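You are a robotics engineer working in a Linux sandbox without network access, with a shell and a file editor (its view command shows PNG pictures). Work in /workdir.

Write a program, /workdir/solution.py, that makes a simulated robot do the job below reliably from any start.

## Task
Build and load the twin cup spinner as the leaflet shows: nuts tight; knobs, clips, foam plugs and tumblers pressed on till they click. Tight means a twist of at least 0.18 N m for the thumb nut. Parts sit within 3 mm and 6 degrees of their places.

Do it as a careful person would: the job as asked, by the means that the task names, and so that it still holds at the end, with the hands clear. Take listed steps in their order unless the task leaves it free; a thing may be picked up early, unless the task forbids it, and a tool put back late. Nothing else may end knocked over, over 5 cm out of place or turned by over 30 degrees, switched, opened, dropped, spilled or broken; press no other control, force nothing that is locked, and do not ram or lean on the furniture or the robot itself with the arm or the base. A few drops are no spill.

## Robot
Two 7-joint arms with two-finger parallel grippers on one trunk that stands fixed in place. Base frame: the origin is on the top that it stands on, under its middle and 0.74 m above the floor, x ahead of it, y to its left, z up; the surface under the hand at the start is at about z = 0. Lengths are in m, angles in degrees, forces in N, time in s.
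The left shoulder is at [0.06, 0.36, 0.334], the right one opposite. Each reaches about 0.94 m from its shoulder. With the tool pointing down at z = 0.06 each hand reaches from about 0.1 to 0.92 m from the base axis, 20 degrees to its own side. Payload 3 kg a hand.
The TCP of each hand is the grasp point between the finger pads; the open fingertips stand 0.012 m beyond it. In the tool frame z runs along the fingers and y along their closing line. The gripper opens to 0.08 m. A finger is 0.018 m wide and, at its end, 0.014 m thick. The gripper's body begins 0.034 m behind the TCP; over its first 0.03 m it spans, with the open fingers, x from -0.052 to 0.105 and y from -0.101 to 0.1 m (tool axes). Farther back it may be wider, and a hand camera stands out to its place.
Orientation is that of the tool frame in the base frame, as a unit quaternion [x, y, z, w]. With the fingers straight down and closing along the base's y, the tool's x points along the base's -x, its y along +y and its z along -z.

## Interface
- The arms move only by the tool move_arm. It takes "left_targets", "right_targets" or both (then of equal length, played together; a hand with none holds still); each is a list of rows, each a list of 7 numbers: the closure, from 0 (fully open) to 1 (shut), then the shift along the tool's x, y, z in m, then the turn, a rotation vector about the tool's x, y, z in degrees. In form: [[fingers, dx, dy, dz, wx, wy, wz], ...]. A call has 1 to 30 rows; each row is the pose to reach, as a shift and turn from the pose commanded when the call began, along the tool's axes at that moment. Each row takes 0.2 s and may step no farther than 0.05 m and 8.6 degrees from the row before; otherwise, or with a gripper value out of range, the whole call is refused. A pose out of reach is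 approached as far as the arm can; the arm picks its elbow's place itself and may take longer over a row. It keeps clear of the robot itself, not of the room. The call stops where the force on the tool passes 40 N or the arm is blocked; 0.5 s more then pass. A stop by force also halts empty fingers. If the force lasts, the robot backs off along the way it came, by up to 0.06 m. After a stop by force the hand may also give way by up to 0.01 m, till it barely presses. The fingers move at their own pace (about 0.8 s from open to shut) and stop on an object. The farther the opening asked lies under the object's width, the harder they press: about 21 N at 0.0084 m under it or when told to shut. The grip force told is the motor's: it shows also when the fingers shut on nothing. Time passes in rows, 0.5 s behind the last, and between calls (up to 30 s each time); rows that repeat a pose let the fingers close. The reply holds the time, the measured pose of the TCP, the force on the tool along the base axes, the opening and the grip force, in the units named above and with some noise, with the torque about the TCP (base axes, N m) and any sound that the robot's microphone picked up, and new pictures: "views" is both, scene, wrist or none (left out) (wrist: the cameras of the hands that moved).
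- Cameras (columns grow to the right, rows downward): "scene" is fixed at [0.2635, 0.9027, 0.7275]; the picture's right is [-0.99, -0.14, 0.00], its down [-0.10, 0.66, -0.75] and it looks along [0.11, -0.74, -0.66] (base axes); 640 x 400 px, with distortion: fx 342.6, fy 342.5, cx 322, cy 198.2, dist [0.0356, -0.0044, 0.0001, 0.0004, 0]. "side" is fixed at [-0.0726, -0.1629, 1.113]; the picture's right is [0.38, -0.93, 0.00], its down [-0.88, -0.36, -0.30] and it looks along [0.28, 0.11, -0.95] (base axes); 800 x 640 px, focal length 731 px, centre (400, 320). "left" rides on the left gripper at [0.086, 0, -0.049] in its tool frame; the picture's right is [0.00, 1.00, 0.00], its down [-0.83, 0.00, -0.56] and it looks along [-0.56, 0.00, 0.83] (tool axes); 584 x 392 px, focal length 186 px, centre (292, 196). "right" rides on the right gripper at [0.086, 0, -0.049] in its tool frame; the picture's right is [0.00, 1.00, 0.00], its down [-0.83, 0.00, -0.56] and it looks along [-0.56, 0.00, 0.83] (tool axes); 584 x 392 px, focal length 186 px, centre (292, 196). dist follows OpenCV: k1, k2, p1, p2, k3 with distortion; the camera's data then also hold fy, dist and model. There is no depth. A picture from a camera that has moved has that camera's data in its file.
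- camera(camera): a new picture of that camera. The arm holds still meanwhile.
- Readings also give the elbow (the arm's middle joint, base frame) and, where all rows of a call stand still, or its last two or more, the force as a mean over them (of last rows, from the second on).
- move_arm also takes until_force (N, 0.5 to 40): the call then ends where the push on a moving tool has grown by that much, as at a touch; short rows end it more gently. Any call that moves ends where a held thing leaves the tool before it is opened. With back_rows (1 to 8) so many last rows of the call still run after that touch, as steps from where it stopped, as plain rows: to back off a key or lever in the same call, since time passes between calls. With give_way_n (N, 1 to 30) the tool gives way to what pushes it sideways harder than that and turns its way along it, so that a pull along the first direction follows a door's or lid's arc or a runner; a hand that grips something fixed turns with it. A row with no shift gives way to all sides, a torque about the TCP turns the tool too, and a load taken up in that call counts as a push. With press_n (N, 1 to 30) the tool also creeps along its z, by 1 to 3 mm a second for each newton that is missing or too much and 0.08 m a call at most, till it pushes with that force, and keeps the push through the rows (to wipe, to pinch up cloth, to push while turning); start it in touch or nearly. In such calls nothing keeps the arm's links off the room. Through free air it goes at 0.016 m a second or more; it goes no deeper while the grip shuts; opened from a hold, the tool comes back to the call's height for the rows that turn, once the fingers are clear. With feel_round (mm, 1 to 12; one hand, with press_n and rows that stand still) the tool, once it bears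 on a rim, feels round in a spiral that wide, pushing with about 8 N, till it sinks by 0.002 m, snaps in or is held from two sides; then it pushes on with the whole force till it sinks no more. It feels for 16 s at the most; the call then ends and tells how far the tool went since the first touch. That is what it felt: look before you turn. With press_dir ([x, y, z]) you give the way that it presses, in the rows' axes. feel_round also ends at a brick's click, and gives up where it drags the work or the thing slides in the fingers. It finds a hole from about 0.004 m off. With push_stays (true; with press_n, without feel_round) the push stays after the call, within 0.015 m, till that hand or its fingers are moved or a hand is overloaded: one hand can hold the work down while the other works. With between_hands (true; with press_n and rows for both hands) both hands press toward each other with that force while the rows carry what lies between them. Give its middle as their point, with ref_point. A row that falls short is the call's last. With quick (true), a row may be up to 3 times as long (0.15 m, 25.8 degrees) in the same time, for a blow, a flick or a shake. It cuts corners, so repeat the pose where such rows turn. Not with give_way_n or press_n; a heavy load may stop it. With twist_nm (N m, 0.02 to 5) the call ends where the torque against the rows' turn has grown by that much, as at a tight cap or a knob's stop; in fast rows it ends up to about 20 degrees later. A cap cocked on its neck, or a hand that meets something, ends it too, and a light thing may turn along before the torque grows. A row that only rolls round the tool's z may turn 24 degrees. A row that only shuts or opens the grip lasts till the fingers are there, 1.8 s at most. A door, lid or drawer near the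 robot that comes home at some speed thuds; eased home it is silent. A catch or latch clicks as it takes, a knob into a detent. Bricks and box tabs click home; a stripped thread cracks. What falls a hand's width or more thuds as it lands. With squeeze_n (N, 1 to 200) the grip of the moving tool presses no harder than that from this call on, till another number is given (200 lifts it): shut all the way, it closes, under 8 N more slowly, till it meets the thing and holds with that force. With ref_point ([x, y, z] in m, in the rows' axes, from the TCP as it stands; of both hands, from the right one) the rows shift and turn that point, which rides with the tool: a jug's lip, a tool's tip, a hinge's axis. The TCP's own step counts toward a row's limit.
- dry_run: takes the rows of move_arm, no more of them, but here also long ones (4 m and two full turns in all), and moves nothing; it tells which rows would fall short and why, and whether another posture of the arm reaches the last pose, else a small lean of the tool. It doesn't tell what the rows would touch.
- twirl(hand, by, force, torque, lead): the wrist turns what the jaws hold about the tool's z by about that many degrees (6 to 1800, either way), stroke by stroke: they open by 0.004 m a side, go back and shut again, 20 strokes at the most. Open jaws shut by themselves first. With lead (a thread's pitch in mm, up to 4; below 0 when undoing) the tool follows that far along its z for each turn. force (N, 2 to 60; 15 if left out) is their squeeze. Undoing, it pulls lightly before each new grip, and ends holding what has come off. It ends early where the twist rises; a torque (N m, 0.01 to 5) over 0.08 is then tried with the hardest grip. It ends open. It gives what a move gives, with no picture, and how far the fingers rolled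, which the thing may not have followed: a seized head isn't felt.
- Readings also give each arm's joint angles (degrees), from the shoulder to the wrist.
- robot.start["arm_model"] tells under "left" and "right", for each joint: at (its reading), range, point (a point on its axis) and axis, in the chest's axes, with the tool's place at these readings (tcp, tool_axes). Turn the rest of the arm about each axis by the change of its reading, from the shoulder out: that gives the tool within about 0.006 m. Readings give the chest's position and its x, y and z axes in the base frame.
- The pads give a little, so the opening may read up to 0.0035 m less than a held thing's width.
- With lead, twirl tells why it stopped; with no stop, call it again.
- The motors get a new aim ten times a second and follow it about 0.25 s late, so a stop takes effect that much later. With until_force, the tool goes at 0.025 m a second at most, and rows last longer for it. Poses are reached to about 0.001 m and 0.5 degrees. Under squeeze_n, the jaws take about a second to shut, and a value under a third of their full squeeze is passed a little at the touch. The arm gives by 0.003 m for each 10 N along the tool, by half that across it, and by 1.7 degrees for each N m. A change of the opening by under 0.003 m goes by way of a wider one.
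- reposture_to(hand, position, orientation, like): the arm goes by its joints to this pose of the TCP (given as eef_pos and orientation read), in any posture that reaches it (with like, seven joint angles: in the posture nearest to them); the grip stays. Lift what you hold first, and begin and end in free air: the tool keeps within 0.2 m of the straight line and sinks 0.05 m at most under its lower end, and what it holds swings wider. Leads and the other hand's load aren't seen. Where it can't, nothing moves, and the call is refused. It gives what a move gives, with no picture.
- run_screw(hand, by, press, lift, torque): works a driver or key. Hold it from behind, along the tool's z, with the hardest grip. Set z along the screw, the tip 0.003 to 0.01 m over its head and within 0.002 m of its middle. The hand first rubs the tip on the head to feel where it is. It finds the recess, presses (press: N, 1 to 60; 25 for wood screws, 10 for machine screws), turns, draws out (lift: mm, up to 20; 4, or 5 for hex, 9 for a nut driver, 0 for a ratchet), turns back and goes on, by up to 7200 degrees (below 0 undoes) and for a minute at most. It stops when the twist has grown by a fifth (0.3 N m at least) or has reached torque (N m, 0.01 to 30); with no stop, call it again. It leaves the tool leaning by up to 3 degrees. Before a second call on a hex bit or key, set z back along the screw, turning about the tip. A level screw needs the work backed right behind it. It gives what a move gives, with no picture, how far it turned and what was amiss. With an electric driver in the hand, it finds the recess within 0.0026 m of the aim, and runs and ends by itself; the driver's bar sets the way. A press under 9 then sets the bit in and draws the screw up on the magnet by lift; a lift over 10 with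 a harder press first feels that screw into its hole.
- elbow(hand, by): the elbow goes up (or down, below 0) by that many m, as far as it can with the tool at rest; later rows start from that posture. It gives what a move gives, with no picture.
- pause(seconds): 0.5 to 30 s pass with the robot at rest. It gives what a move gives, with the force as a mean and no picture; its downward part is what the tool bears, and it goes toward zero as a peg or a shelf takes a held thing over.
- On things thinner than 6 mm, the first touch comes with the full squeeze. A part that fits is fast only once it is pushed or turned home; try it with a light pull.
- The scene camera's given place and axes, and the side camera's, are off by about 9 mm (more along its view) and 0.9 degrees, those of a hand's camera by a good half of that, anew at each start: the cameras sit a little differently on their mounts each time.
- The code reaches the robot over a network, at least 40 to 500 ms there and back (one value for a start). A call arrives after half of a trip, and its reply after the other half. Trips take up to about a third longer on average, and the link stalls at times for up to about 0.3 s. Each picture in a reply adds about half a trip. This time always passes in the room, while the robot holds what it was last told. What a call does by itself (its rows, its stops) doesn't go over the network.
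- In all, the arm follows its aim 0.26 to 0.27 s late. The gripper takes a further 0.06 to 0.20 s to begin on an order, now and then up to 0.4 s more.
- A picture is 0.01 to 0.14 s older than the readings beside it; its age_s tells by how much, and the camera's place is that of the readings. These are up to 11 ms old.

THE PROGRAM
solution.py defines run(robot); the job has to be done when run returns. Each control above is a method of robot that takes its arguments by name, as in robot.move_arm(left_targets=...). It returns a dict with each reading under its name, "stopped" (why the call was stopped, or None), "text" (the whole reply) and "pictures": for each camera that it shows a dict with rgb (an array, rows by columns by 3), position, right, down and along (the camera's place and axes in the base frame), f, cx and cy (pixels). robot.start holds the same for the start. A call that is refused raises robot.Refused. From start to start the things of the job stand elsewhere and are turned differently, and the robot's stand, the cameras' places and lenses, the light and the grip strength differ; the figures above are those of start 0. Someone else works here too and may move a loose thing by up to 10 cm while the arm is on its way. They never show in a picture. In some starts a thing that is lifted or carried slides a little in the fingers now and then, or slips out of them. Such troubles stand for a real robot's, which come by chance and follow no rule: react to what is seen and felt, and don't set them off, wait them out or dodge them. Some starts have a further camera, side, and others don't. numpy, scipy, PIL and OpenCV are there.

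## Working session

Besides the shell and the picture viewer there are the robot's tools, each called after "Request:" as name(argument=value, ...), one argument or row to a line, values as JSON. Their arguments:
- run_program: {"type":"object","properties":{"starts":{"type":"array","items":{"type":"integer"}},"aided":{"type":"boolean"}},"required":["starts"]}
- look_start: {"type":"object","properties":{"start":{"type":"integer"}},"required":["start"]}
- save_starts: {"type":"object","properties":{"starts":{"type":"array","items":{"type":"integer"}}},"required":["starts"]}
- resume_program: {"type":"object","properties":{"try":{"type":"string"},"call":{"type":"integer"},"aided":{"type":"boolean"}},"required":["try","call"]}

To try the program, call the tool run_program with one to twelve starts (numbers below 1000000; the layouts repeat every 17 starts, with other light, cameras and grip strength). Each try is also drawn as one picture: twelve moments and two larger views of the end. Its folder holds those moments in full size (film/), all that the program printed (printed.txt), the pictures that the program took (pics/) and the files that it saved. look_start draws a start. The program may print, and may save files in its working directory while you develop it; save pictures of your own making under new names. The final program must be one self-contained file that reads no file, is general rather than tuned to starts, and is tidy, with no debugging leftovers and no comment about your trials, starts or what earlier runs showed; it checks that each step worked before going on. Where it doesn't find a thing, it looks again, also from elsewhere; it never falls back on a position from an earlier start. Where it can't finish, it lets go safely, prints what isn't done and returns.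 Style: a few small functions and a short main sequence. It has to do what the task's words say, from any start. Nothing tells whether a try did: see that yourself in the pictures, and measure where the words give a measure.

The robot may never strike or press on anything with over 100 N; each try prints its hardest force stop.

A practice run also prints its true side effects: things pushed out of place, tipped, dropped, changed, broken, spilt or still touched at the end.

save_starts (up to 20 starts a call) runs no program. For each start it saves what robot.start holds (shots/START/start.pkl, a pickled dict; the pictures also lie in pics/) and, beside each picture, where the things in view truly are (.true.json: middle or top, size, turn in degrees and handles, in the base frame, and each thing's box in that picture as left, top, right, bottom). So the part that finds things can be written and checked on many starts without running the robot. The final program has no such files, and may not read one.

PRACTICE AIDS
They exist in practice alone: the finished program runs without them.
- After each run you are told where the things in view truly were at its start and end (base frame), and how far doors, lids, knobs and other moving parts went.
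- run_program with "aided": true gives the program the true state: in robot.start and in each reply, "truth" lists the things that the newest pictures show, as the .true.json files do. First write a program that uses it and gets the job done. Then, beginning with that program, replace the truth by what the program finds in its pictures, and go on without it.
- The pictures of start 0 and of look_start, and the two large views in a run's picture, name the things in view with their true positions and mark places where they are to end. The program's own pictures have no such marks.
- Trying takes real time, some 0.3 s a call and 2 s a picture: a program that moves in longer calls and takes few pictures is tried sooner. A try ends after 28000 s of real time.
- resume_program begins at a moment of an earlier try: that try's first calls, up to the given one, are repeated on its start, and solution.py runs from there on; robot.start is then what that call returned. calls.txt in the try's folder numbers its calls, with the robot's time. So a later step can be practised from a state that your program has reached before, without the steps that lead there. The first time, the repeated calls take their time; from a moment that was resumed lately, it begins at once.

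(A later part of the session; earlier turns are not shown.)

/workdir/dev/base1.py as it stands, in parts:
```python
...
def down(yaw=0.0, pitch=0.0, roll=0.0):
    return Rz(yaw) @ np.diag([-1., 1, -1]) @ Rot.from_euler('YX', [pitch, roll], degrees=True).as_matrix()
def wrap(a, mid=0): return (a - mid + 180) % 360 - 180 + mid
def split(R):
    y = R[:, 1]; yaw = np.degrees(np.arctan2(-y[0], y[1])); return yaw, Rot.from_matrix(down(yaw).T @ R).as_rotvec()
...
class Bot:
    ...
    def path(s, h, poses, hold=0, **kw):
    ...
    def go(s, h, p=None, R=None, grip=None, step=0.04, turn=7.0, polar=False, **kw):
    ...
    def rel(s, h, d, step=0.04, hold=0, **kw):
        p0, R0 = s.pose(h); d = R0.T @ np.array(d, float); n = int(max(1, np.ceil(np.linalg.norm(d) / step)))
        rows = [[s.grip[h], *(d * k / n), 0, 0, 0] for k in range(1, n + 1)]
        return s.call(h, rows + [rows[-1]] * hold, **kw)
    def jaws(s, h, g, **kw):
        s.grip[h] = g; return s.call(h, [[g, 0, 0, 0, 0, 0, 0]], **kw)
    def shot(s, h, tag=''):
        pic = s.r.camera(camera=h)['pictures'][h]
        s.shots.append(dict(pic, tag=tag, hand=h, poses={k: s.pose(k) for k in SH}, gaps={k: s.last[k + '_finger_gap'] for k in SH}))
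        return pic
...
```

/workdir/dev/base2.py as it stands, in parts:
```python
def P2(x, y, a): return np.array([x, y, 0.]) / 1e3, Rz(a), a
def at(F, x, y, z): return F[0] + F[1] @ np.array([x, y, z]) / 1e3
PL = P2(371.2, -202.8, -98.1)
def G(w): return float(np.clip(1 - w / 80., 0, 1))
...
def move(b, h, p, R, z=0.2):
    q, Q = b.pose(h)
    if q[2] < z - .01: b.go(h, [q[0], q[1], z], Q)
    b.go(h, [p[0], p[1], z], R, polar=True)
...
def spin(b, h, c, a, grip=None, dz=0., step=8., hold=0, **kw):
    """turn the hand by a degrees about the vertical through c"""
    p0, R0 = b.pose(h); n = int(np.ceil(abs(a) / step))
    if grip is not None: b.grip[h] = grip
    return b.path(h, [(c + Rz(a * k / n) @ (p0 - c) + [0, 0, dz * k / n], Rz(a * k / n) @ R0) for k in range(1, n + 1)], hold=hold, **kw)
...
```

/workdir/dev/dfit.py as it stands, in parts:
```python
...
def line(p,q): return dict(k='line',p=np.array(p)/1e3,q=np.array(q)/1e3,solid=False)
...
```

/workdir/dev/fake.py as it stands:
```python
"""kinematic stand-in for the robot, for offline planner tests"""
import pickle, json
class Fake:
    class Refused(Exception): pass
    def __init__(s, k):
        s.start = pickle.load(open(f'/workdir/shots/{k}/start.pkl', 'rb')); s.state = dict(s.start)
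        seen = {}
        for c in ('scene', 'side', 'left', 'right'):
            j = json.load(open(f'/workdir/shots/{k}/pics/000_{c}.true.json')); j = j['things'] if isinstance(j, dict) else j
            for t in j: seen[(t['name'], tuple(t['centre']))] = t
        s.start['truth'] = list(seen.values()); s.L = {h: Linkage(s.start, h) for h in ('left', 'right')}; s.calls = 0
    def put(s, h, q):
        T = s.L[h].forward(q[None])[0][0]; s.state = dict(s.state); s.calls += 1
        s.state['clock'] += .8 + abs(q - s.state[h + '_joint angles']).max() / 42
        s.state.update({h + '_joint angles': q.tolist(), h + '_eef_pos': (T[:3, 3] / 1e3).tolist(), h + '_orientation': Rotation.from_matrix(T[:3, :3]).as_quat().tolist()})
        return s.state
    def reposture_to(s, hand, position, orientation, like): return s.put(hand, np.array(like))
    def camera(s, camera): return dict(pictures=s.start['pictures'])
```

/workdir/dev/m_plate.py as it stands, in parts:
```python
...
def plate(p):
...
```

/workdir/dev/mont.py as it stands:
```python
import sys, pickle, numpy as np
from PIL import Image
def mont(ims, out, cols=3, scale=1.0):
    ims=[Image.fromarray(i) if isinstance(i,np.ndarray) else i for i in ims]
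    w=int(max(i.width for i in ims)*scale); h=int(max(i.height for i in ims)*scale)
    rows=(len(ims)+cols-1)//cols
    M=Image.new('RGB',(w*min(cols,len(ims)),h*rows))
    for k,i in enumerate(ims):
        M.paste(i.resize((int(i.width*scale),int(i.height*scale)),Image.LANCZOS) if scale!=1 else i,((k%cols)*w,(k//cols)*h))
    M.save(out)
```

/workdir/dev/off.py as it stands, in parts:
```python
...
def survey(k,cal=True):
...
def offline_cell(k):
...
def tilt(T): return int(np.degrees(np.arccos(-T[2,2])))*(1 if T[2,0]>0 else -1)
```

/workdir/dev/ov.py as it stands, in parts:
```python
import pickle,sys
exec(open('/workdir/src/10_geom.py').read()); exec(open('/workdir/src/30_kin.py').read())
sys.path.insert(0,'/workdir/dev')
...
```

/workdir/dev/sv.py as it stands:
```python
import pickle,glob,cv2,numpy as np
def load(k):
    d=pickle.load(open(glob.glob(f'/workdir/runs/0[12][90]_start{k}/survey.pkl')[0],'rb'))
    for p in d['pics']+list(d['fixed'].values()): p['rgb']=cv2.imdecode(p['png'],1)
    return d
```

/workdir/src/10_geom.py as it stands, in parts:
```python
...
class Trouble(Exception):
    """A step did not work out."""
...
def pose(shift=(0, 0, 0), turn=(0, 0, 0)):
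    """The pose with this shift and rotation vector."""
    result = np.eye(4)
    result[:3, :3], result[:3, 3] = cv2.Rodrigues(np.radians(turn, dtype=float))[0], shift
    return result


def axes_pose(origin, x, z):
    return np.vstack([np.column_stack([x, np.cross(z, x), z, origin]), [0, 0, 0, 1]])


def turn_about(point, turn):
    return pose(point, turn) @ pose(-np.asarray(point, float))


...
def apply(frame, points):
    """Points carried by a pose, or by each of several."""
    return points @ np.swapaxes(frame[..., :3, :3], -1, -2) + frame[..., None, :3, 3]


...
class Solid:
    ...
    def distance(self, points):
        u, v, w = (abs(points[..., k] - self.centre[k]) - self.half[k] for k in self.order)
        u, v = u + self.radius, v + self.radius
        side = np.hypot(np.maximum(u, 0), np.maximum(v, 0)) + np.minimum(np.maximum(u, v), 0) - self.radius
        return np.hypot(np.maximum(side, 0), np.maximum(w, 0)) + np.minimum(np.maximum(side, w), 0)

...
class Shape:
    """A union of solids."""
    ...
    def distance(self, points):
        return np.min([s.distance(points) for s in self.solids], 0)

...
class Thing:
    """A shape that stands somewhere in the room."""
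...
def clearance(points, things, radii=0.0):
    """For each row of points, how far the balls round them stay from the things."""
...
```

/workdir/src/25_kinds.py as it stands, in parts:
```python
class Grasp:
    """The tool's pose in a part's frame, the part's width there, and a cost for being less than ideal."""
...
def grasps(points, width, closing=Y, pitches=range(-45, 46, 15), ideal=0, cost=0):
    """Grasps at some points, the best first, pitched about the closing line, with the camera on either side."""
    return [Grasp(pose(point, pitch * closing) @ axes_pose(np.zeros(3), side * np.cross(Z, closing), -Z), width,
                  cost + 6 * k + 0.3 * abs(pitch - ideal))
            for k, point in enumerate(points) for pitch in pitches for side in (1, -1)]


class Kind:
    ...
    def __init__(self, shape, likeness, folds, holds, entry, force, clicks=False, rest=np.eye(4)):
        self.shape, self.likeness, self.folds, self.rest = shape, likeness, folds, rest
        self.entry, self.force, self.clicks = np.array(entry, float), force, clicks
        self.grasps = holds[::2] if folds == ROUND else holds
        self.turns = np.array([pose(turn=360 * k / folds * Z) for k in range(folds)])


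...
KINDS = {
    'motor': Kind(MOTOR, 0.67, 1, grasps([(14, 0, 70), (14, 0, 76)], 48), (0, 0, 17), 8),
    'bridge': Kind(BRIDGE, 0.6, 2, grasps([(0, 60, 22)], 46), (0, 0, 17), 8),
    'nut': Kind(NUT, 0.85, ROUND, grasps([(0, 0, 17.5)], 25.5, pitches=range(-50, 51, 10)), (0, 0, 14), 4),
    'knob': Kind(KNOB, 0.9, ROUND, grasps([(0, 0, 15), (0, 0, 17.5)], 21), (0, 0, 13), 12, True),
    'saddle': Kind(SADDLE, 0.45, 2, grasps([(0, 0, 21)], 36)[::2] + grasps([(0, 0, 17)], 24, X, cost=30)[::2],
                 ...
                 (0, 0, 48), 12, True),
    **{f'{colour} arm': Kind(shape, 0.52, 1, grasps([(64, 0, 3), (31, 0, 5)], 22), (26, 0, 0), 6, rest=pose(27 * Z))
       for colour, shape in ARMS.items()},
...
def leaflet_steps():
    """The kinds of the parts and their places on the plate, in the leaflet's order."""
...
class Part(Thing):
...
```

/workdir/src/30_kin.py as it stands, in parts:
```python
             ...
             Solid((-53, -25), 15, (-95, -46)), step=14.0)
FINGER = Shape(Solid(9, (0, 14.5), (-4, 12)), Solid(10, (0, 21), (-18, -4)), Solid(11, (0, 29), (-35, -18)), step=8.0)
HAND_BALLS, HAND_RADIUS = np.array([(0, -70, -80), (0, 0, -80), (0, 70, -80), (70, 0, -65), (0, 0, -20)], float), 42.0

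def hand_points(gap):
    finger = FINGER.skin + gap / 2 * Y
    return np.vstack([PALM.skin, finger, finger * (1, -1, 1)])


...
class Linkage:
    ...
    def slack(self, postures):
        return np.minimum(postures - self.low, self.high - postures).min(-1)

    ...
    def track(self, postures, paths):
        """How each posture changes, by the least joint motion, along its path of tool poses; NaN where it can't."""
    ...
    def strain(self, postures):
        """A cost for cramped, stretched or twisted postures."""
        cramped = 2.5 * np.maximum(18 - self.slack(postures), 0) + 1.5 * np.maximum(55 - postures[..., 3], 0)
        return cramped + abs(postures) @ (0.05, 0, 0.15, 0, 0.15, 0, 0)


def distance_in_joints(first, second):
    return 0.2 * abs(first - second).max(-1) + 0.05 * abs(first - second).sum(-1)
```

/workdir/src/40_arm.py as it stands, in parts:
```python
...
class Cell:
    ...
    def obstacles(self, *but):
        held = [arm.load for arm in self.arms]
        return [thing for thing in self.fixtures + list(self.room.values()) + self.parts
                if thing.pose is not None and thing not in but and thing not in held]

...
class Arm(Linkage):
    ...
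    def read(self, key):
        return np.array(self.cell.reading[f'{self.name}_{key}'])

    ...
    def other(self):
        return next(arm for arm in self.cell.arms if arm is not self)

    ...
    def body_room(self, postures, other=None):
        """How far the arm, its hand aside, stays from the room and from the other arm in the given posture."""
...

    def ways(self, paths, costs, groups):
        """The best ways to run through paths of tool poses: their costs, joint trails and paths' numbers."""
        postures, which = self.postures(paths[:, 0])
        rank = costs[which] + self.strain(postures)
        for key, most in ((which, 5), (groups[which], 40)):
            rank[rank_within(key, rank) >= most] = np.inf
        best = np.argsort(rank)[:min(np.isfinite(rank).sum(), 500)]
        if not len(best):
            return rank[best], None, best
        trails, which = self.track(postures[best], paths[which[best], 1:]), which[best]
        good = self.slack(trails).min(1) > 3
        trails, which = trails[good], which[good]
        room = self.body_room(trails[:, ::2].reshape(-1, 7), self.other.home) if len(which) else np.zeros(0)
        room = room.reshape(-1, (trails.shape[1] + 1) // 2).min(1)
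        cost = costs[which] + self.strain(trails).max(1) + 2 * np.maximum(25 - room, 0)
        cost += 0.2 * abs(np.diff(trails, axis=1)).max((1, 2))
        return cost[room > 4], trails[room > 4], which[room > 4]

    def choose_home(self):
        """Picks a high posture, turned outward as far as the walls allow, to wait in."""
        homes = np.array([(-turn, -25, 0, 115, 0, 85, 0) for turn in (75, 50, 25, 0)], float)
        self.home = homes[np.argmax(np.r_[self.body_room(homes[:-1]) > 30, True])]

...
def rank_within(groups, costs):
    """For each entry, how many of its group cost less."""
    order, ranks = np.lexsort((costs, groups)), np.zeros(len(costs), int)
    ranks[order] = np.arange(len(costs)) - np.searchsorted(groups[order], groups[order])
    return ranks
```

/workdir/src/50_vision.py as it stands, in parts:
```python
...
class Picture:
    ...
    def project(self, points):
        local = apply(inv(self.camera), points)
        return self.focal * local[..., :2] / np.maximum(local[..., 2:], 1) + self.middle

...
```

View /workdir/v/a.png

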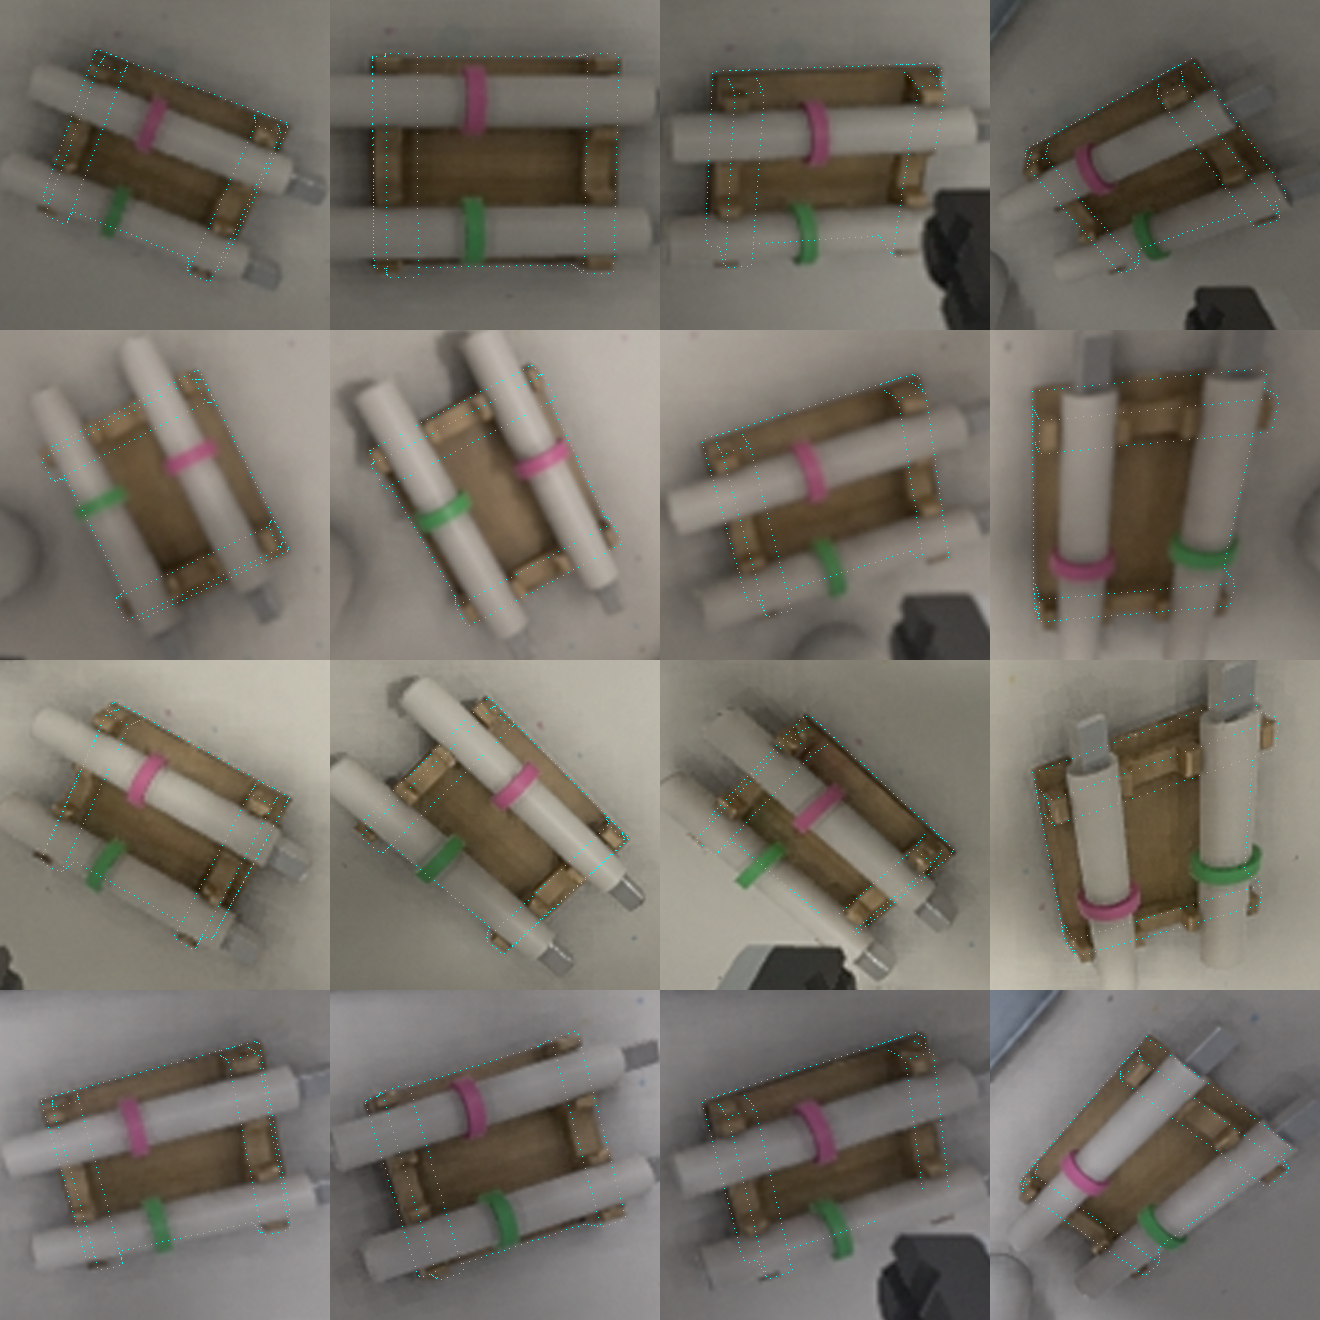

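```bash
cd /workdir; cat > /tmp/n1.py <<'EOF'
exec(open('/workdir/dev/off.py').read())
steps=leaflet_steps(); things=[Thing('plate',PLATE,pose())]+[Part(n,p) for n,p in steps[:3]]
def span(goal,h,pitch,side,gap,margin=1.5):
    g=pose((0,0,h),pitch*Y)@axes_pose(np.zeros(3),side*np.cross(Z,Y),-Z)
    A=np.arange(-180,180,2.5); T=np.array([goal@pose(turn=a*Z)@g for a in A]); c=clearance(apply(T,hand_points(gap)),things)
    ok=c>margin; runs=[]; 
    for k in range(len(A)):
        if ok[k] and not ok[k-1]:
            j=k
            while ok[j%len(A)] and j<k+len(A): j+=1
            runs.append((A[k],A[k]+2.5*(j-k-1)))
    return runs if not ok.all() else 'all'
for name,goal in (('bridge',steps[5][1]),('motor',steps[3][1])):
  for h in (17.5,20,22):
    for pitch in (0,10,15,20,25,30,35,40,45,50):
        print(name,h,pitch,[span(goal,h,pitch,s,33) for s in (1,-1)])
EOF
OMP_NUM_THREADS=1 python /tmp/n1.py | sed 's/np.float64//g'
```

```text
bridge 17.5 0 [[((-90.0), (-90.0)), ((90.0), (90.0))], [((-90.0), (-90.0)), ((90.0), (90.0))]]
bridge 17.5 10 [[((-100.0), (-97.5)), ((97.5), (100.0))], [((-100.0), (-97.5)), ((97.5), (100.0))]]
bridge 17.5 15 [[((-102.5), (-102.5)), ((102.5), (102.5))], [((-102.5), (-102.5)), ((102.5), (102.5))]]
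bridge 17.5 20 [[], []]
bridge 17.5 25 [[], []]
bridge 17.5 30 [[], []]
bridge 17.5 35 [[], []]
bridge 17.5 40 [[], []]
bridge 17.5 45 [[], []]
bridge 17.5 50 [[], []]
bridge 20 0 [[((-90.0), (-90.0)), ((90.0), (90.0))], [((-90.0), (-90.0)), ((90.0), (90.0))]]
bridge 20 10 [[((-100.0), (-97.5)), ((97.5), (100.0))], [((-100.0), (-97.5)), ((97.5), (100.0))]]
bridge 20 15 [[((-102.5), (-100.0)), ((100.0), (102.5))], [((-102.5), (-100.0)), ((100.0), (102.5))]]
bridge 20 20 [[], []]
bridge 20 25 [[], []]
bridge 20 30 [[], []]
bridge 20 35 [[], []]
bridge 20 40 [[], []]
bridge 20 45 [[], []]
bridge 20 50 [[], []]
bridge 22 0 [[((-97.5), (-82.5)), ((82.5), (97.5))], [((-97.5), (-82.5)), ((82.5), (97.5))]]
bridge 22 10 [[((-100.0), (-97.5)), ((97.5), (100.0))], [((-100.0), (-97.5)), ((97.5), (100.0))]]
bridge 22 15 [[((-102.5), (-100.0)), ((100.0), (102.5))], [((-102.5), (-100.0)), ((100.0), (102.5))]]
bridge 22 20 [[], []]
bridge 22 25 [[], []]
bridge 22 30 [[], []]
bridge 22 35 [[], []]
bridge 22 40 [[], []]
bridge 22 45 [[], []]
bridge 22 50 [[], []]
motor 17.5 0 [[], []]
motor 17.5 10 [[((145.0), (145.0))], []]
motor 17.5 15 [[((140.0), (140.0))], []]
motor 17.5 20 [[((135.0), (140.0))], [((135.0), (142.5)), ((170.0), (190.0))]]
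motor 17.5 25 [[((130.0), (137.5))], [((130.0), (210.0))]]
motor 17.5 30 [[((-180.0), (-180.0)), ((-170.0), (-167.5)), ((-160.0), (-147.5)), ((125.0), (160.0)), ((170.0), (170.0))], [((125.0), (212.5))]]
motor 17.5 35 [[((122.5), (210.0))], [((122.5), (210.0))]]
motor 17.5 40 [[((120.0), (210.0))], [((120.0), (210.0))]]
motor 17.5 45 [[((117.5), (212.5))], [((117.5), (212.5))]]
motor 17.5 50 [[((115.0), (212.5))], [((115.0), (212.5))]]
motor 20 0 [[], []]
motor 20 10 [[((145.0), (145.0))], []]
motor 20 15 [[((140.0), (142.5))], []]
motor 20 20 [[((135.0), (140.0))], [((135.0), (142.5)), ((170.0), (190.0))]]
motor 20 25 [[((130.0), (137.5))], [((130.0), (210.0))]]
motor 20 30 [[((-180.0), (-180.0)), ((-170.0), (-167.5)), ((-160.0), (-147.5)), ((125.0), (160.0)), ((170.0), (170.0))], [((125.0), (212.5))]]
motor 20 35 [[((122.5), (212.5))], [((122.5), (212.5))]]
motor 20 40 [[((120.0), (210.0))], [((120.0), (210.0))]]
motor 20 45 [[((117.5), (212.5))], [((117.5), (212.5))]]
motor 20 50 [[((115.0), (212.5))], [((115.0), (212.5))]]
motor 22 0 [[], []]
motor 22 10 [[((145.0), (145.0))], []]
motor 22 15 [[((140.0), (142.5))], []]
motor 22 20 [[((135.0), (140.0))], [((135.0), (207.5))]]
motor 22 25 [[((-172.5), (-170.0)), ((-160.0), (-150.0)), ((130.0), (160.0)), ((170.0), (172.5)), ((177.5), (182.5))], [((130.0), (210.0))]]
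motor 22 30 [[((-170.0), (-167.5)), ((-160.0), (-147.5)), ((125.0), (160.0)), ((170.0), (170.0)), ((177.5), (182.5))], [((125.0), (212.5))]]
motor 22 35 [[((122.5), (212.5))], [((122.5), (212.5))]]
motor 22 40 [[((120.0), (210.0))], [((120.0), (210.0))]]
motor 22 45 [[((117.5), (212.5))], [((117.5), (212.5))]]
motor 22 50 [[((115.0), (212.5))], [((115.0), (212.5))]]
```

```bash
cd /workdir; cat > /tmp/f1.py <<'EOF'
exec(open('/workdir/dev/off.py').read())
d,arms,pics=survey(20); ims=[]
for p in (pics[4],pics[6]):
    ys,zs=np.meshgrid(np.arange(30,100,.125),np.arange(-45,20,.125))
    P=apply(p.tool,np.dstack([0*ys+9,ys,zs])); uv=p.project(P).astype('f4')
    im=cv2.remap((255*(p.rgb/255.)**.6).astype('u1'),uv,None,cv2.INTER_CUBIC)
    for y in range(30,100,10): cv2.line(im,((y-30)*8,0),((y-30)*8,520),(0,255,255),1); cv2.putText(im,str(y-40),((y-30)*8+2,12),0,.45,(255,0,0))
    for z in range(-40,20,10): cv2.line(im,(0,(z+45)*8),(560,(z+45)*8),(0,255,255),1); cv2.putText(im,str(z),(2,(z+45)*8-2),0,.45,(255,0,0))
    ims.append(im)
mont(ims,'/workdir/v/a.png',2)
EOF
OMP_NUM_THREADS=1 python /tmp/f1.py
```

```text
(no output)
```

View /workdir/v/a.png

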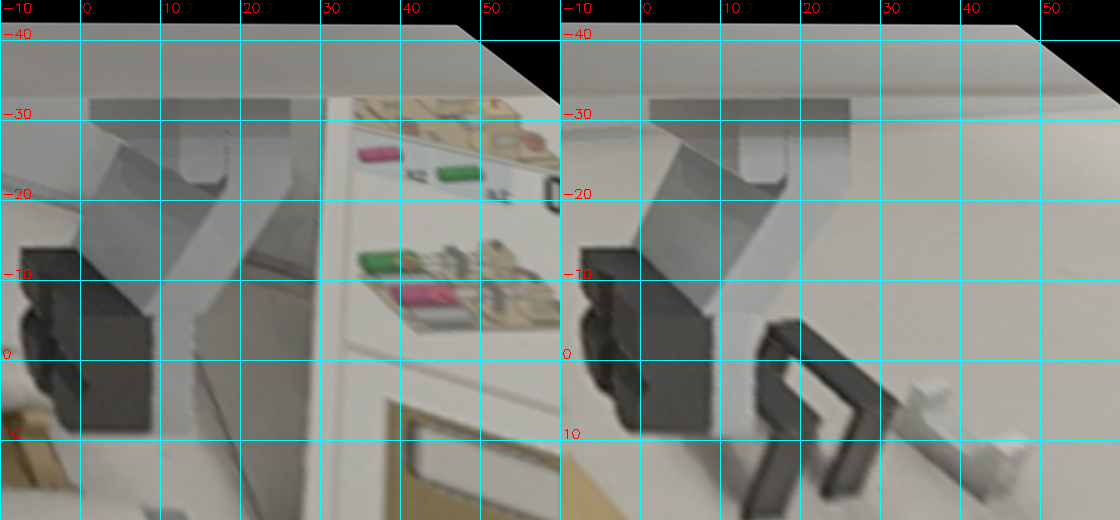

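```bash
cd /workdir; sed -n 245,256p runs/014_start3/calls.txt | cut -c1-200; tail -5 runs/014_start3/printed.txt | cut -c1-250; sed -n '/^def run/,$p' runs/015_start3/solution.py; head -12 runs/015_start3/printed.txt | cut -c1-200
```

```text
245 438.9 s move_arm
246 443.2 s move_arm
247 443.3 s camera
248 444.7 s move_arm
249 446.1 s move_arm
250 447.5 s move_arm
35 yaw 61.9 438.9 [333.6 -26.9  26.7] F [-2.4, 1.2, 1.4] T [-0.09, -0.05, 0.2] gap 0.0253 29.8
36 yaw 115.6 443.2 [336.  -29.4  26.3] F [0.0, 1.8, 1.8] T [-0.1, 0.0, 0.47] gap 0.0244 30.2 stopped in row 15 (right hand): the torque grew by the amount asked; the commanded pose is now the measured one
more yaw 113.4 444.7 [335.8 -29.5  26.3] F [0.8, 2.6, -0.3] T [-0.03, -0.31, 0.36] gap 0.0246 30.1
more yaw 111.8 446.1 [335.8 -29.7  26.3] F [-4.5, 0.5, 1.3] T [0.03, 0.25, 0.19] gap 0.0247 30.1
more yaw 109.6 447.5 [336.  -30.1  26.4] F [-3.3, 0.5, 0.0] T [0.04, -0.33, 0.3] gap 0.0248 30.1
def run(robot):
    t0 = time.time()
    b = Bot(robot); PL = P2(370.3, -202.2, -98.0)
    h = 'right'
    b.jaws(h, G(40)); b.rel(h, [0, 0.03, .05]); move(b, h, [0.3, -0.5], down(0), 0.25)
    h = 'left'
    M = P2(412.6, 67.6, 0)
    tcp = pick(b, h, at(M, 0, 0, 21), down(0), 29, up=0.05); b.shot(h, 'knob')
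    carry(b, h, M, tcp, (at(PL, -110, -60, 93), Rz(-30)), .013); b.shot(h, 'knob')
    for f in (3, 6, 10, 15, 20): push(b, h, f, n=8)
    b.shot(h, 'knob'); b.jaws(h, G(40)); b.say(h, 'open'); b.rel(h, [0, 0, .04]); b.shot(h, 'knob'); tell(b, 'knob')
    M = P2(449.8, 175.4, -89.6)
    tcp = pick(b, h, at(M, 0, 0, 24), down(M[2], 25), 50, up=0.04); b.shot(h, 'saddle')
    carry(b, h, M, tcp, (at(PL, -15, -60, 42), PL[1]), .010); b.shot(h, 'saddle')
    for f in (3, 8): push(b, h, f, n=8)
    b.jaws(h, G(50)); b.say(h, 'open'); b.rel(h, [0, 0, .04]); b.shot(h, 'saddle'); tell(b, 'saddle')
    move(b, h, [0.35, 0.4], down(0), 0.25)
    h = 'right'
    M = P2(355.5, -533.2, -93.6)
    tcp = pick(b, h, at(M, 0, 0, 19), down(M[2], 0), 70, z=.22, up=0.04); b.shot(h, 'tray')
    b.save(); print(time.time() - t0)
   settle [[0.8, 1.2, -0.7], [0.4, -0.7, 1.2], [-0.8, -0.3, -0.8], [-0.5, -0.2, 0.6], [0.1, -0.2, -0.5]] 0.28
grip 470.8 [412.9  67.5  21.7] F [0.4, 0.5, -0.5] T [0.0, -0.02, -0.02] gap 0.0204 29.9
carry 474.3 [325.6 -84.3 202.3] F [0.0, 0.7, -0.1] T [0.0, 0.02, -0.03] gap 0.0204 30.3
   settle [[-1.0, 0.0, 0.0], [-1.2, -0.2, -1.8], [0.2, 0.5, -0.7], [0.0, -0.5, 0.1], [-0.5, -0.6, -1.0], [-0.3, -0.5, -0.2], [0.8, 0.1, 2.3], [0.7, 0.0, 0.9]] 0.31
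goal [326.4027646  -85.15672892 114.7       ]
push 484.5 [327.4 -85.3 123.5] F [0.9, -0.8, 2.6] T [0.02, -0.01, 0.02] gap 0.0204 29.8
push 486.7 [327.7 -85.5 122.7] F [1.9, -2.9, 7.1] T [-0.1, -0.05, 0.02] gap 0.0204 30.1
push 488.9 [328.1 -85.9 114.9] F [3.1, -3.3, 9.8] T [0.01, -0.06, 0.01] gap 0.0204 29.4 heard: snap
push 491.0 [328.2 -86.  114.9] F [2.7, -2.2, 16.2] T [-0.02, -0.01, 0.02] gap 0.0204 30.2
push 493.2 [328.5 -86.1 114.3] F [1.3, -1.3, 18.5] T [-0.04, 0.0, 0.0] gap 0.0204 29.9
open 494.7 [328.4 -86.  114.2] F [0.1, -0.1, -0.2] T [0.0, -0.03, 0.01] gap 0.0402 0.1
    speed knob [0.422, 0.027, 0.009] -87.0 0 [0.0, 0.018]
```

```bash
cd /workdir; cat dev/base1.py dev/base2.py > solution.py; cat >> solution.py <<'EOF'
def run(robot):
    b = Bot(robot); PL = P2(370.3, -202.2, -98.0); h = 'right'
    b.jaws(h, G(40)); b.rel(h, [0, 0.03, .05]); move(b, h, [0.3, -0.5], down(0), 0.25)
    h = 'left'; b.grip[h] = G(30); yaw = PL[2]
    loc = lambda: (PL[1].T @ (b.pose(h)[0] - PL[0]) * 1e3).round(1)
    R = down(yaw); move(b, h, at(PL, -15, 0, 0), R, .2)
    for z in (44, 38, 32, 26):
        out = []
        for s in (1, -1):
            b.go(h, at(PL, -15, 0, z), R, until_force=6, step=.02)
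            b.rel(h, PL[1] @ [0, .014 * s, 0], step=.0012, until_force=2)
            out.append((loc(), (PL[1].T @ b.last[h + '_force']).round(1), bool(b.last['stopped'])))
        print('finger', z, b.last[h + '_finger_gap'], out)
    for z, pitch in ((33, 0), (33, 10), (33, -10), (33, 18), (33, -18)):
        out = []
        for s in (1, -1):
            R = down(yaw, pitch); b.go(h, at(PL, -15, 0, z), R, until_force=6, turn=3); c = b.pose(h)[0]
            spin(b, h, c, 10 * s, step=3); spin(b, h, c, 24 * s, step=1, until_force=2, twist_nm=.15)
            out.append((round(wrap(split(b.pose(h)[1])[0] - yaw), 1), loc(), (PL[1].T @ b.last[h + '_force']).round(1), b.last[h + '_torque'][2], str(b.last['stopped'])[:30]))
            b.go(h, c, R)
        print('turn', z, pitch, 'camera', (PL[1].T @ b.pose(h)[1][:, 0]).round(2), out); b.shot(h)
EOF
sed -i 's/^def run(robot):/np.set_printoptions(legacy="1.25")\ndef run(robot):/' solution.py
```

```text
(no output)
```

Request:
resume_program(
  try="014_start3",
  call=250,
)

```text
start 3: the program ran to its end; ended at 568 s after 68 calls; force stops 0; side effects: none; picture: runs/021_start3/film.png
truly, at the start (base frame, m): spinner base plate middle [0.371, -0.203, 0.01], turned -98.0 degrees; support bridge middle [0.277, 0.191, 0.021], turned -91.0 degrees; spinner motor middle [0.185, 0.054, 0.048], turned -109.0 degrees; bearing saddle middle [0.45, 0.175, 0.015], turned -90.0 degrees; drip tray middle [0.262, -0.502, 0.008], turned -96.0 degrees; pink collar arm middle [0.478, -0.553, 0.027], turned 159.0 degrees; spinner motor middle [0.329, 0.082, 0.048], turned -91.0 degrees; bearing saddle middle [0.56, 0.145, 0.015], turned -79.0 degrees; drip tray middle [0.356, -0.533, 0.008],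 turned -94.0 degrees; green collar arm middle [0.532, -0.573, 0.027], turned -21.0 degrees; speed knob middle [0.422, 0.027, 0.009], turned -87.0 degrees; keeper clip middle [0.478, 0.044, 0.027], turned -84.0 degrees; pink foam plug middle [0.208, -0.621, 0.064], turned -111.0 degrees; black skinny tumbler middle [0.318, -0.725, 0.065], turned -101.0 degrees; speed knob middle [0.413, 0.068, 0.009], turned -106.0 degrees; keeper clip middle [0.475, 0.094, 0.027], turned -84.0 degrees
truly, at the end (base frame, m): spinner base plate middle [0.372, -0.204, 0.01], turned -98.0 degrees; support bridge middle [0.374, -0.189, 0.028], turned -99.0 degrees; spinner motor middle [0.331, -0.073, 0.055], turned -98.0 degrees; bearing saddle middle [0.45, 0.175, 0.015], turned -90.0 degrees; drip tray middle [0.262, -0.502, 0.008], turned -96.0 degrees; pink collar arm middle [0.478, -0.553, 0.027], turned 159.0 degrees; spinner motor middle [0.449, -0.089, 0.055], turned -99.0 degrees; bearing saddle middle [0.56, 0.145, 0.015], turned -79.0 degrees; drip tray middle [0.356, -0.533, 0.008], turned -94.0 degrees; green collar arm middle [0.532, -0.573, 0.027], turned -21.0 degrees; speed knob middle [0.422, 0.027, 0.009], turned -87.0 degrees; keeper clip middle [0.478, 0.044, 0.027], turned -84.0 degrees; pink foam plug middle [0.208, -0.621, 0.064], turned -111.0 degrees; black skinny tumbler middle [0.318, -0.725, 0.065], turned -101.0 degrees; speed knob middle [0.413, 0.068, 0.009], turned -106.0 degrees; keeper clip middle [0.475, 0.094, 0.027], turned -84.0 degrees
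finger 44 0.03 [(array([-18.1,  10.9,  44.1]), array([-0.5, -1. , -0.1]), True), (array([-14.7,  -6.4,  43.5]), array([-0.3,  1.8,  0.3]), True)]
finger 38 0.03 [(array([-14.3,  10.6,  38.4]), array([ 1.2, -1. ,  0.9]), True), (array([-16.3,  -6.3,  37.2]), array([ 0.4,  1.9, -0.2]), True)]
finger 32 0.0301 [(array([-13.7,  10.7,  32.3]), array([ 0.1, -0.8,  0.1]), True), (array([-15.9,  -6.2,  32.7]), array([-1.3,  0.4, -0.7]), True)]
finger 26 0.0301 [(array([-15.6,   6.9,  25.5]), array([-0.2,  0.2,  0.4]), True), (array([-15.9,  -2. ,  26.3]), array([ 0.1, -0.7,  0.8]), True)]
turn 33 0 camera [-1.  0. -0.] [(12.9, array([-14. ,   1.3,  33. ]), array([ 0.2,  1.1, -0.6]), -0.07, 'stopped in row 5 (left hand): '), (-21.3, array([-15. ,  -0.9,  32.4]), array([ 0.3, -0.4,  0.8]), 0.02, 'stopped in row 13 (left hand):')]
turn 33 10 camera [-0.99 -0.    0.17] [(24.2, array([-15. ,  -1.7,  33.1]), array([0.5, 0.2, 0.1]), -0.04, 'stopped in row 16 (left hand):'), (-26.2, array([-14.8,   0. ,  33.8]), array([-0.5, -0.4, -0.4]), -0.03, 'stopped in row 18 (left hand):')]
turn 33 -10 camera [-0.98 -0.   -0.17] [(11.7, array([-14.1,   2.7,  33.8]), array([-0.5,  1.9,  0.3]), -0.14, 'stopped in row 3 (left hand): '), (-16.2, array([-14.5,  -0.4,  33.7]), array([ 0.4, -0.5,  0.4]), 0.05, 'stopped in row 8 (left hand): ')]
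turn 33 18 camera [-0.95 -0.    0.31] [(28.9, array([-15.6,   1.2,  33.9]), array([-0.4,  0.9, -0.5]), -0.01, 'stopped in row 20 (left hand):'), (-30.5, array([-14.8,  -0.8,  33.3]), array([-0.4, -1.2,  1.1]), -0.03, 'stopped in row 2 (left hand): ')]
turn 33 -18 camera [-0.95  0.   -0.31] [(9.4, array([-12.6,  -0.7,  33.7]), array([ 0.4,  0.1, -0.8]), 0.02, 'stopped in row 3 (left hand): '), (-11.0, array([-13.4,  -0.3,  32.9]), array([ 0.3, -0.4, -0.5]), -0.01, 'stopped in row 3 (left hand): ')]
```

```bash
cd /workdir
python - <<'EOF'
import re
s=open('/workdir/src/30_kin.py').read()
a=s.index("FINGER = Shape("); b=s.index("HAND_BALLS")
s=s[:a]+"""FINGER = np.array([(x, y, z) for z, half, thick in ((12, 9, 14), (4, 9, 14), (-4, 9, 14), (-10, 9.5, 18), (-16, 10, 22),
                                                    (-22, 10.5, 26.5), (-30, 10.5, 26.5))
                   for x in (-half, 0, half) for y in (0, thick / 2, thick)])
"""+s[b:]
s=s.replace("FINGER.skin + gap","FINGER + gap")
open('/workdir/src/30_kin.py','w').write(s)
s=open('/workdir/src/25_kinds.py').read()
s=s.replace("grasps([(64, 0, 3), (31, 0, 5)], 22)","grasps([(70, 0, 0)], 22) + grasps([(14.5, 0, 0)], 30, cost=25)")
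s=s.replace("grasps([(0, 0, 17.5)], 25.5, pitches=range(-50, 51, 10))","grasps([(0, 0, 18), (0, 0, 21.5)], 25.5, pitches=range(-45, 46, 9))")
open('/workdir/src/25_kinds.py','w').write(s)
EOF
cat > src/60_plan.py <<'EOF'


# ---------------------------------------------------------------- planning a move

class Way:
    """Tool poses from free air down to a part or its place, the posture to start in, and the fingers' opening."""

    def __init__(self, cost, arm, grasp, path, posture, gap):
        self.cost, self.arm, self.grasp, self.path, self.posture, self.gap = cost, arm, grasp, path, posture, gap


def raised(tools, heights):
    tools = np.array(tools)
    tools[..., 2, 3] += heights
    return tools


def lifts(cell, tools, part, lowest):
    """How far to rise from these poses so that hand and load pass over whatever stands near."""
    near = [thing for thing in cell.parts if thing.pose is not None and thing is not part
            and norm((thing.centre - tools[:, :3, 3].mean(0))[:2]) < 260]
    ceiling = max([apply(thing.pose, thing.shape.corners)[:, 2].max() for thing in near] + [20]) + 25
    return np.maximum(ceiling - np.minimum(apply(tools, hand_points(40)[::12])[..., 2].min(1), lowest), 55)


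def hand_costs(cell, paths, gaps, part):
    """What it costs to bring the hand along each path, for want of room; infinite if there is too little."""
    flat = [thing for thing in cell.obstacles(part) if thing.name in ('bench', 'plate')]
    others = [thing for thing in cell.obstacles(part) if thing not in flat]
    costs = np.full(len(paths), np.inf)
    for gap in set(gaps):
        live = np.flatnonzero((gaps == gap) & (paths[:, -1, 2, 2] < 0.05) & (abs(paths[:, -1, 2, 1]) < 0.5))
        for stride, steps in ((9, [-1]), (1, [-1]), (2, range(1, paths.shape[1] - 1))):
            for chunk in np.array_split(live, len(live) * len(steps) // (60 * stride) + 1) if len(live) else ():
                points = apply(paths[chunk][:, steps], hand_points(gap)[::stride]).reshape(len(chunk), -1, 3)
                room = clearance(points, others)
                cost = np.where((room > 1.5) & (clearance(points, flat) > 1.5), 4 * np.maximum(10 - room, 0), np.inf)
                costs[chunk] = cost if stride == 9 else np.maximum(costs[chunk], cost)
            live = live[np.isfinite(costs[live])]
    return costs


def usable_grasps(part):
    """The grasps in which the hand touches the part with its pads alone."""
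    return [grasp for grasp in part.kind.grasps
            if part.shape.distance(apply(grasp.tool, hand_points(grasp.width + 5))).min() > 1.8]


class Site:
    """The paths by which a hand gets at a part in some pose: down, then against the entry, then round by a sweep."""

    def __init__(self, cell, part, holds, place, entry=0 * Z, sweep=0):
        seats = (place @ part.kind.turns @ np.array([grasp.tool for grasp in holds])[:, None]).reshape(-1, 4, 4)
        self.part, self.holds, self.groups = part, holds, np.repeat(np.arange(len(holds)), len(part.kind.turns))
        entries = pose(entry) @ seats
        heights = lifts(cell, entries, part, apply(pose(entry) @ place, part.shape.skin)[:, 2].min())
        stops = [raised(entries, height) for height in (heights, (heights + 22) / 2, 22, 0)]
        stops += [pose(entry / 2) @ seats, seats] if entry.any() else []
        stops += [turn_about(place[:3, 3], -turn * Z) @ seats for turn in np.linspace(0, sweep, 5)[1:] if sweep]
        self.paths, self.gaps = np.stack(stops, 1), np.array([grasp.width + 7.0 for grasp in holds])[self.groups]
        self.costs = hand_costs(cell, self.paths, self.gaps, part)
        if not entry.any():
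            roomy = np.flatnonzero(np.isfinite(self.costs))
            roomy = roomy[hand_costs(cell, self.paths[roomy], self.gaps[roomy] + 9, part) < self.costs[roomy] + 12]
            self.gaps[roomy] += 9
            self.costs[roomy] -= 12
        self.costs += np.array([grasp.cost / 2 for grasp in holds])[self.groups]
        self.open = set(self.groups[np.isfinite(self.costs)])

    def ways(self, arm, wanted=None):
        """An arm's ways along the open paths, with any grasp or with the wanted ones."""
        live = np.flatnonzero(np.isfinite(self.costs) & np.isin(self.groups, list(wanted or self.open)))
        costs, postures, which = arm.ways(self.paths[live], self.costs[live], self.groups[live])
        return [Way(cost, arm, self.holds[self.groups[k]], self.paths[k], posture, self.gaps[k])
                for cost, posture, k in zip(costs, postures, live[which])]


def nearest(ways):
    return min(ways, key=lambda way: way.cost + distance_in_joints(way.posture, way.arm.posture), default=None)


def plan_move(cell, source, target):
    """The cheapest move from one site to another by either arm: its cost and its two ways, which may be None."""
    best, shared = (np.inf, None, None), source.open & target.open
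    for arm in sorted(cell.arms, key=lambda arm: abs(norm((target.paths[0, -1, :3, 3] - arm.points[1])[:2]) - 480)):
        takes = source.ways(arm, shared) if shared and best[0] > 80 else []
        puts = target.ways(arm, {source.holds.index(way.grasp) for way in takes}) if takes else []
        if puts:
            first, last = (np.array([way.posture for way in ways]) for ways in (takes, puts))
            costs = np.array([[a.cost + b.cost if a.grasp is b.grasp else np.inf for b in puts] for a in takes])
            costs += distance_in_joints(first[:, None], last) + 0.3 * distance_in_joints(first, arm.posture)[:, None]
            i, j = np.unravel_index(costs.argmin(), costs.shape)
            best = min(best, (costs[i, j], takes[i], puts[j]), key=lambda move: move[0])
    return best


def free_places(cell, part, near):
    """Poses in which a part could rest on a free spot of the bench, those near a point first."""
    spots = np.array(list(itertools.product(range(180, 620, 30), range(-900, 700, 30), [25.0])))
    others = [thing for thing in cell.obstacles(part) if thing.name != 'bench']
    room = clearance(spots[:, None] - 22 * Z, others, norm(part.shape.size[:2]) / 2)
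    spots, taken = spots[room > 12][np.argsort((norm(spots - near, axis=1) - 8 * room)[room > 12])], []
    for spot in spots * (1, 1, 0):
        if len(taken) < 8 and all(norm(spot - other) > 110 for other in taken):
            taken.append(spot)
            for rest, yaw in itertools.product(part.kind.rests, range(0, 360 // part.kind.folds, 45)):
                place = pose(spot, yaw * Z) @ rest
                yield pose((spot - apply(place, part.shape.centre)[0]) * (1, 1, 0)) @ place


def plan_relay(cell, source, target):
    """The first of two moves by way of a free spot, for a part that no single grasp gets to its place."""
    part = source.part
    for place in free_places(cell, part, (part.centre + target.paths[0, -1, :3, 3]) / 2):
        relay = Site(cell, part, source.holds, place)
        if source.open & relay.open and plan_move(cell, relay, target)[1]:
            move = plan_move(cell, source, Site(cell, part, source.holds, place, SET_DOWN))
            if move[1]:
                return move
    return np.inf, None, None


def plan_strokes(cell, nut):
    """The way to a nut that leaves the hand the widest sweep, and that sweep."""
    holds = [Grasp(pose(turn=turn * Z) @ grasp.tool, grasp.width, grasp.cost)
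             for grasp in usable_grasps(nut) for turn in (0, 7.5)]
    for sweep in (75, 60, 45, 30, 15):
        site = Site(cell, nut, holds, nut.pose, 7 * Z, sweep)
        way = nearest([way for arm in cell.arms for way in site.ways(arm)])
        if way:
            return way, sweep
    raise Trouble('no hand can turn the nut')


SET_DOWN = 8 * Z
EOF
python - <<'EOF'
s=open('/workdir/src/40_arm.py').read()
a=s.index("    def ways(self"); b=s.index("    def choose_home")
s=s[:a]+'''    def ways(self, paths, costs, groups):
        """The best ways to run through paths of tool poses: their costs, first postures and paths' numbers."""
        postures, which = self.postures(paths[:, 0])
        rank = costs[which] + self.strain(postures)
        for key, most in ((which, 6), (groups[which], 40)):
            rank[rank_within(key, rank) >= most] = np.inf
        best = np.argsort(rank)[:min(np.isfinite(rank).sum(), 500)]
        trails, which = self.track(postures[best], paths[which[best], 1:]), which[best]
        good = self.slack(trails).min(1) > 3
        if not good.any():
            return [], [], which[good]
        trails, which = trails[good], which[good]
        room = self.body_room(trails[:, 1::2].reshape(-1, 7), self.other.home).reshape(len(which), -1).min(1)
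        cost = costs[which] + self.strain(trails).max(1) + 2 * np.maximum(25 - room, 0)
        cost += 0.2 * abs(np.diff(trails, axis=1)).max((1, 2))
        return cost[room > 4], trails[room > 4, 0], which[room > 4]

'''+s[b:]
open('/workdir/src/40_arm.py','w').write(s)
s=open('/workdir/src/25_kinds.py').read()
s=s.replace("self.shape, self.likeness, self.folds, self.rest = shape, likeness, folds, rest","self.shape, self.likeness, self.folds, self.rests = shape, likeness, folds, [rest]")
open('/workdir/src/25_kinds.py','w').write(s)
EOF
cat > dev/p1.py <<'EOF'
exec(open('/workdir/dev/off.py').read())
for k in eval(sys.argv[1]):
    cell=offline_cell(k); t0=time.time(); out=[]
    for name,place in leaflet_steps():
        goal=cell.plate.pose@place; loose=[p for p in cell.parts if p.name==name and not p.fitted]; entry=cell.plate.pose[:3,:3]@KINDS[name].entry
        h=usable_grasps(loose[0]); S=[Site(cell,p,h,p.pose) for p in loose]; G=Site(cell,loose[0],h,goal,entry)
        ms=[plan_move(cell,s,G) for s in S]; i=int(np.argmin([m[0] for m in ms])); c,a,b=ms[i]; p=loose[i]; n=name.split()[-1][:3]
        if a: out.append('%s %s%d %d/%d'%(n,a.arm.name[0],c,tilt(a.path[0]),tilt(b.path[0])))
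        else:
            info='(%d:%s;%d:%s)'%(len(S[0].open),[len(S[0].ways(x)) for x in cell.arms],len(G.open),[len(G.ways(x)) for x in cell.arms])
            c,a,b=plan_relay(cell,S[0],G)
            out.append('%s %s%s'%(n,'RELAY' if a else 'NONE',info))
        p.pose=goal; p.fitted=True
        if name=='nut':
            try: w,s=plan_strokes(cell,p); out[-1]+=' s%d %s%d %d'%(s,w.arm.name[0],w.cost,tilt(w.path[0]))
            except Trouble: out[-1]+=' NOSTROKE'
    print(k,'|'.join(out),round(time.time()-t0),flush=True)
EOF
export OMP_NUM_THREADS=1; (timeout 550 python dev/p1.py "[20,17,22]" > /tmp/o1 2>&1 &  timeout 550 python dev/p1.py "[23,27,31]" > /tmp/o2 2>&1; wait); cat /tmp/o1 /tmp/o2
```

```text
20 mot r22 15/14|mot l52 15/14|bri r54 -15/-14|nut r51 27/26 s15 r44 26|nut r69 36/36 s75 r46 36|nut r71 0/0 s45 l42 18|kno r50 0/0|kno l50 0/0|sad r61 0/0|sad l68 14/14|tra r67 14/14|tra r192 14/14|arm r51 0/0|arm r93 30/29|cli r25 0/0|cli l36 14/14|plu r48 59/-41|plu r126 -30/61|tum r55 90/29|tum r111 -29/59 43
17 mot l69 30/29|mot NONE(0:[0, 0];28:[39, 105])|bri l86 45/45|nut l50 36/36 s75 l89 45|nut l130 45/45 s30 l91 45|nut l90 45/45 s45 r44 -18|kno l48 15/14|kno l93 45/45|sad l81 45/45|sad l106 45/45|tra l49 0/0|tra l90 -15/-14|arm l88 0/0|arm r94 15/14|cli l48 15/14|cli l81 29/29|plu l48 -45/46|plu l60 -59/30|tum l60 -45/46|tum l86 -75/14 48
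22 mot r61 15/15|mot l97 -14/-15|bri r54 29/30|nut r64 45/45 s75 r67 45|nut l74 -18/-18 s75 l78 36|nut r87 45/45 s45 r72 18|kno r56 14/15|kno l59 -15/-15|sad r62 30/30|sad r92 45/45|tra r35 0/0|tra r56 30/30|arm r52 14/15|arm r103 0/0|cli r57 29/30|cli l100 29/30|plu r55 59/-30|plu r52 -30/60|tum r73 -45/52|tum r51 -29/60 31
23 mot r57 45/45|mot RELAY(14:[39, 18];20:[63, 23])|bri r144 45/45|nut r62 26/26 s30 r55 26|nut l79 36/36 s75 l61 -26|nut l142 18/18 s15 l87 -8|kno l41 0/0|kno l97 -15/-14|sad l82 15/14|sad NONE(10:[113, 102];0:[0, 0])|tra r167 15/14|tra r190 45/45|arm r95 30/29|arm RELAY(5:[0, 19];1:[0, 3])|cli l80 15/14|cli NONE(10:[53, 27];0:[0, 0])|plu r45 45/-52|plu r110 59/-30|tum r72 -29/61|tum r58 -30/61 56
27 mot r48 29/30|mot l37 -15/-15|bri r72 -15/-15|nut r54 35/36 s60 r59 36|nut l58 -18/-18 s75 l44 -27|nut r99 18/18 s45 r103 18|kno r48 14/15|kno l44 0/0|sad r63 0/0|sad l89 14/15|tra r47 30/30|tra r141 15/15|arm r58 0/0|arm r208 15/15|cli r64 0/0|cli l171 29/30|plu r48 59/-41|plu r50 -30/60|tum r56 75/-33|tum r54 -30/60 37
31 mot l28 15/15|mot l83 0/0|bri l73 30/30|nut l67 36/36 s75 r50 36|nut r70 36/36 s75 r95 36|nut r124 17/18 s45 l48 18|kno l35 0/0|kno l65 -14/-15|sad l42 15/15|sad RELAY(2:[12, 8];7:[6, 0])|tra r80 14/15|tra r192 30/30|arm r111 0/0|arm RELAY(6:[0, 16];17:[5, 8])|cli l73 30/30|cli l92 29/30|plu r80 90/15|plu r73 -30/64|tum r75 59/-30|tum r71 -30/60 32
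```

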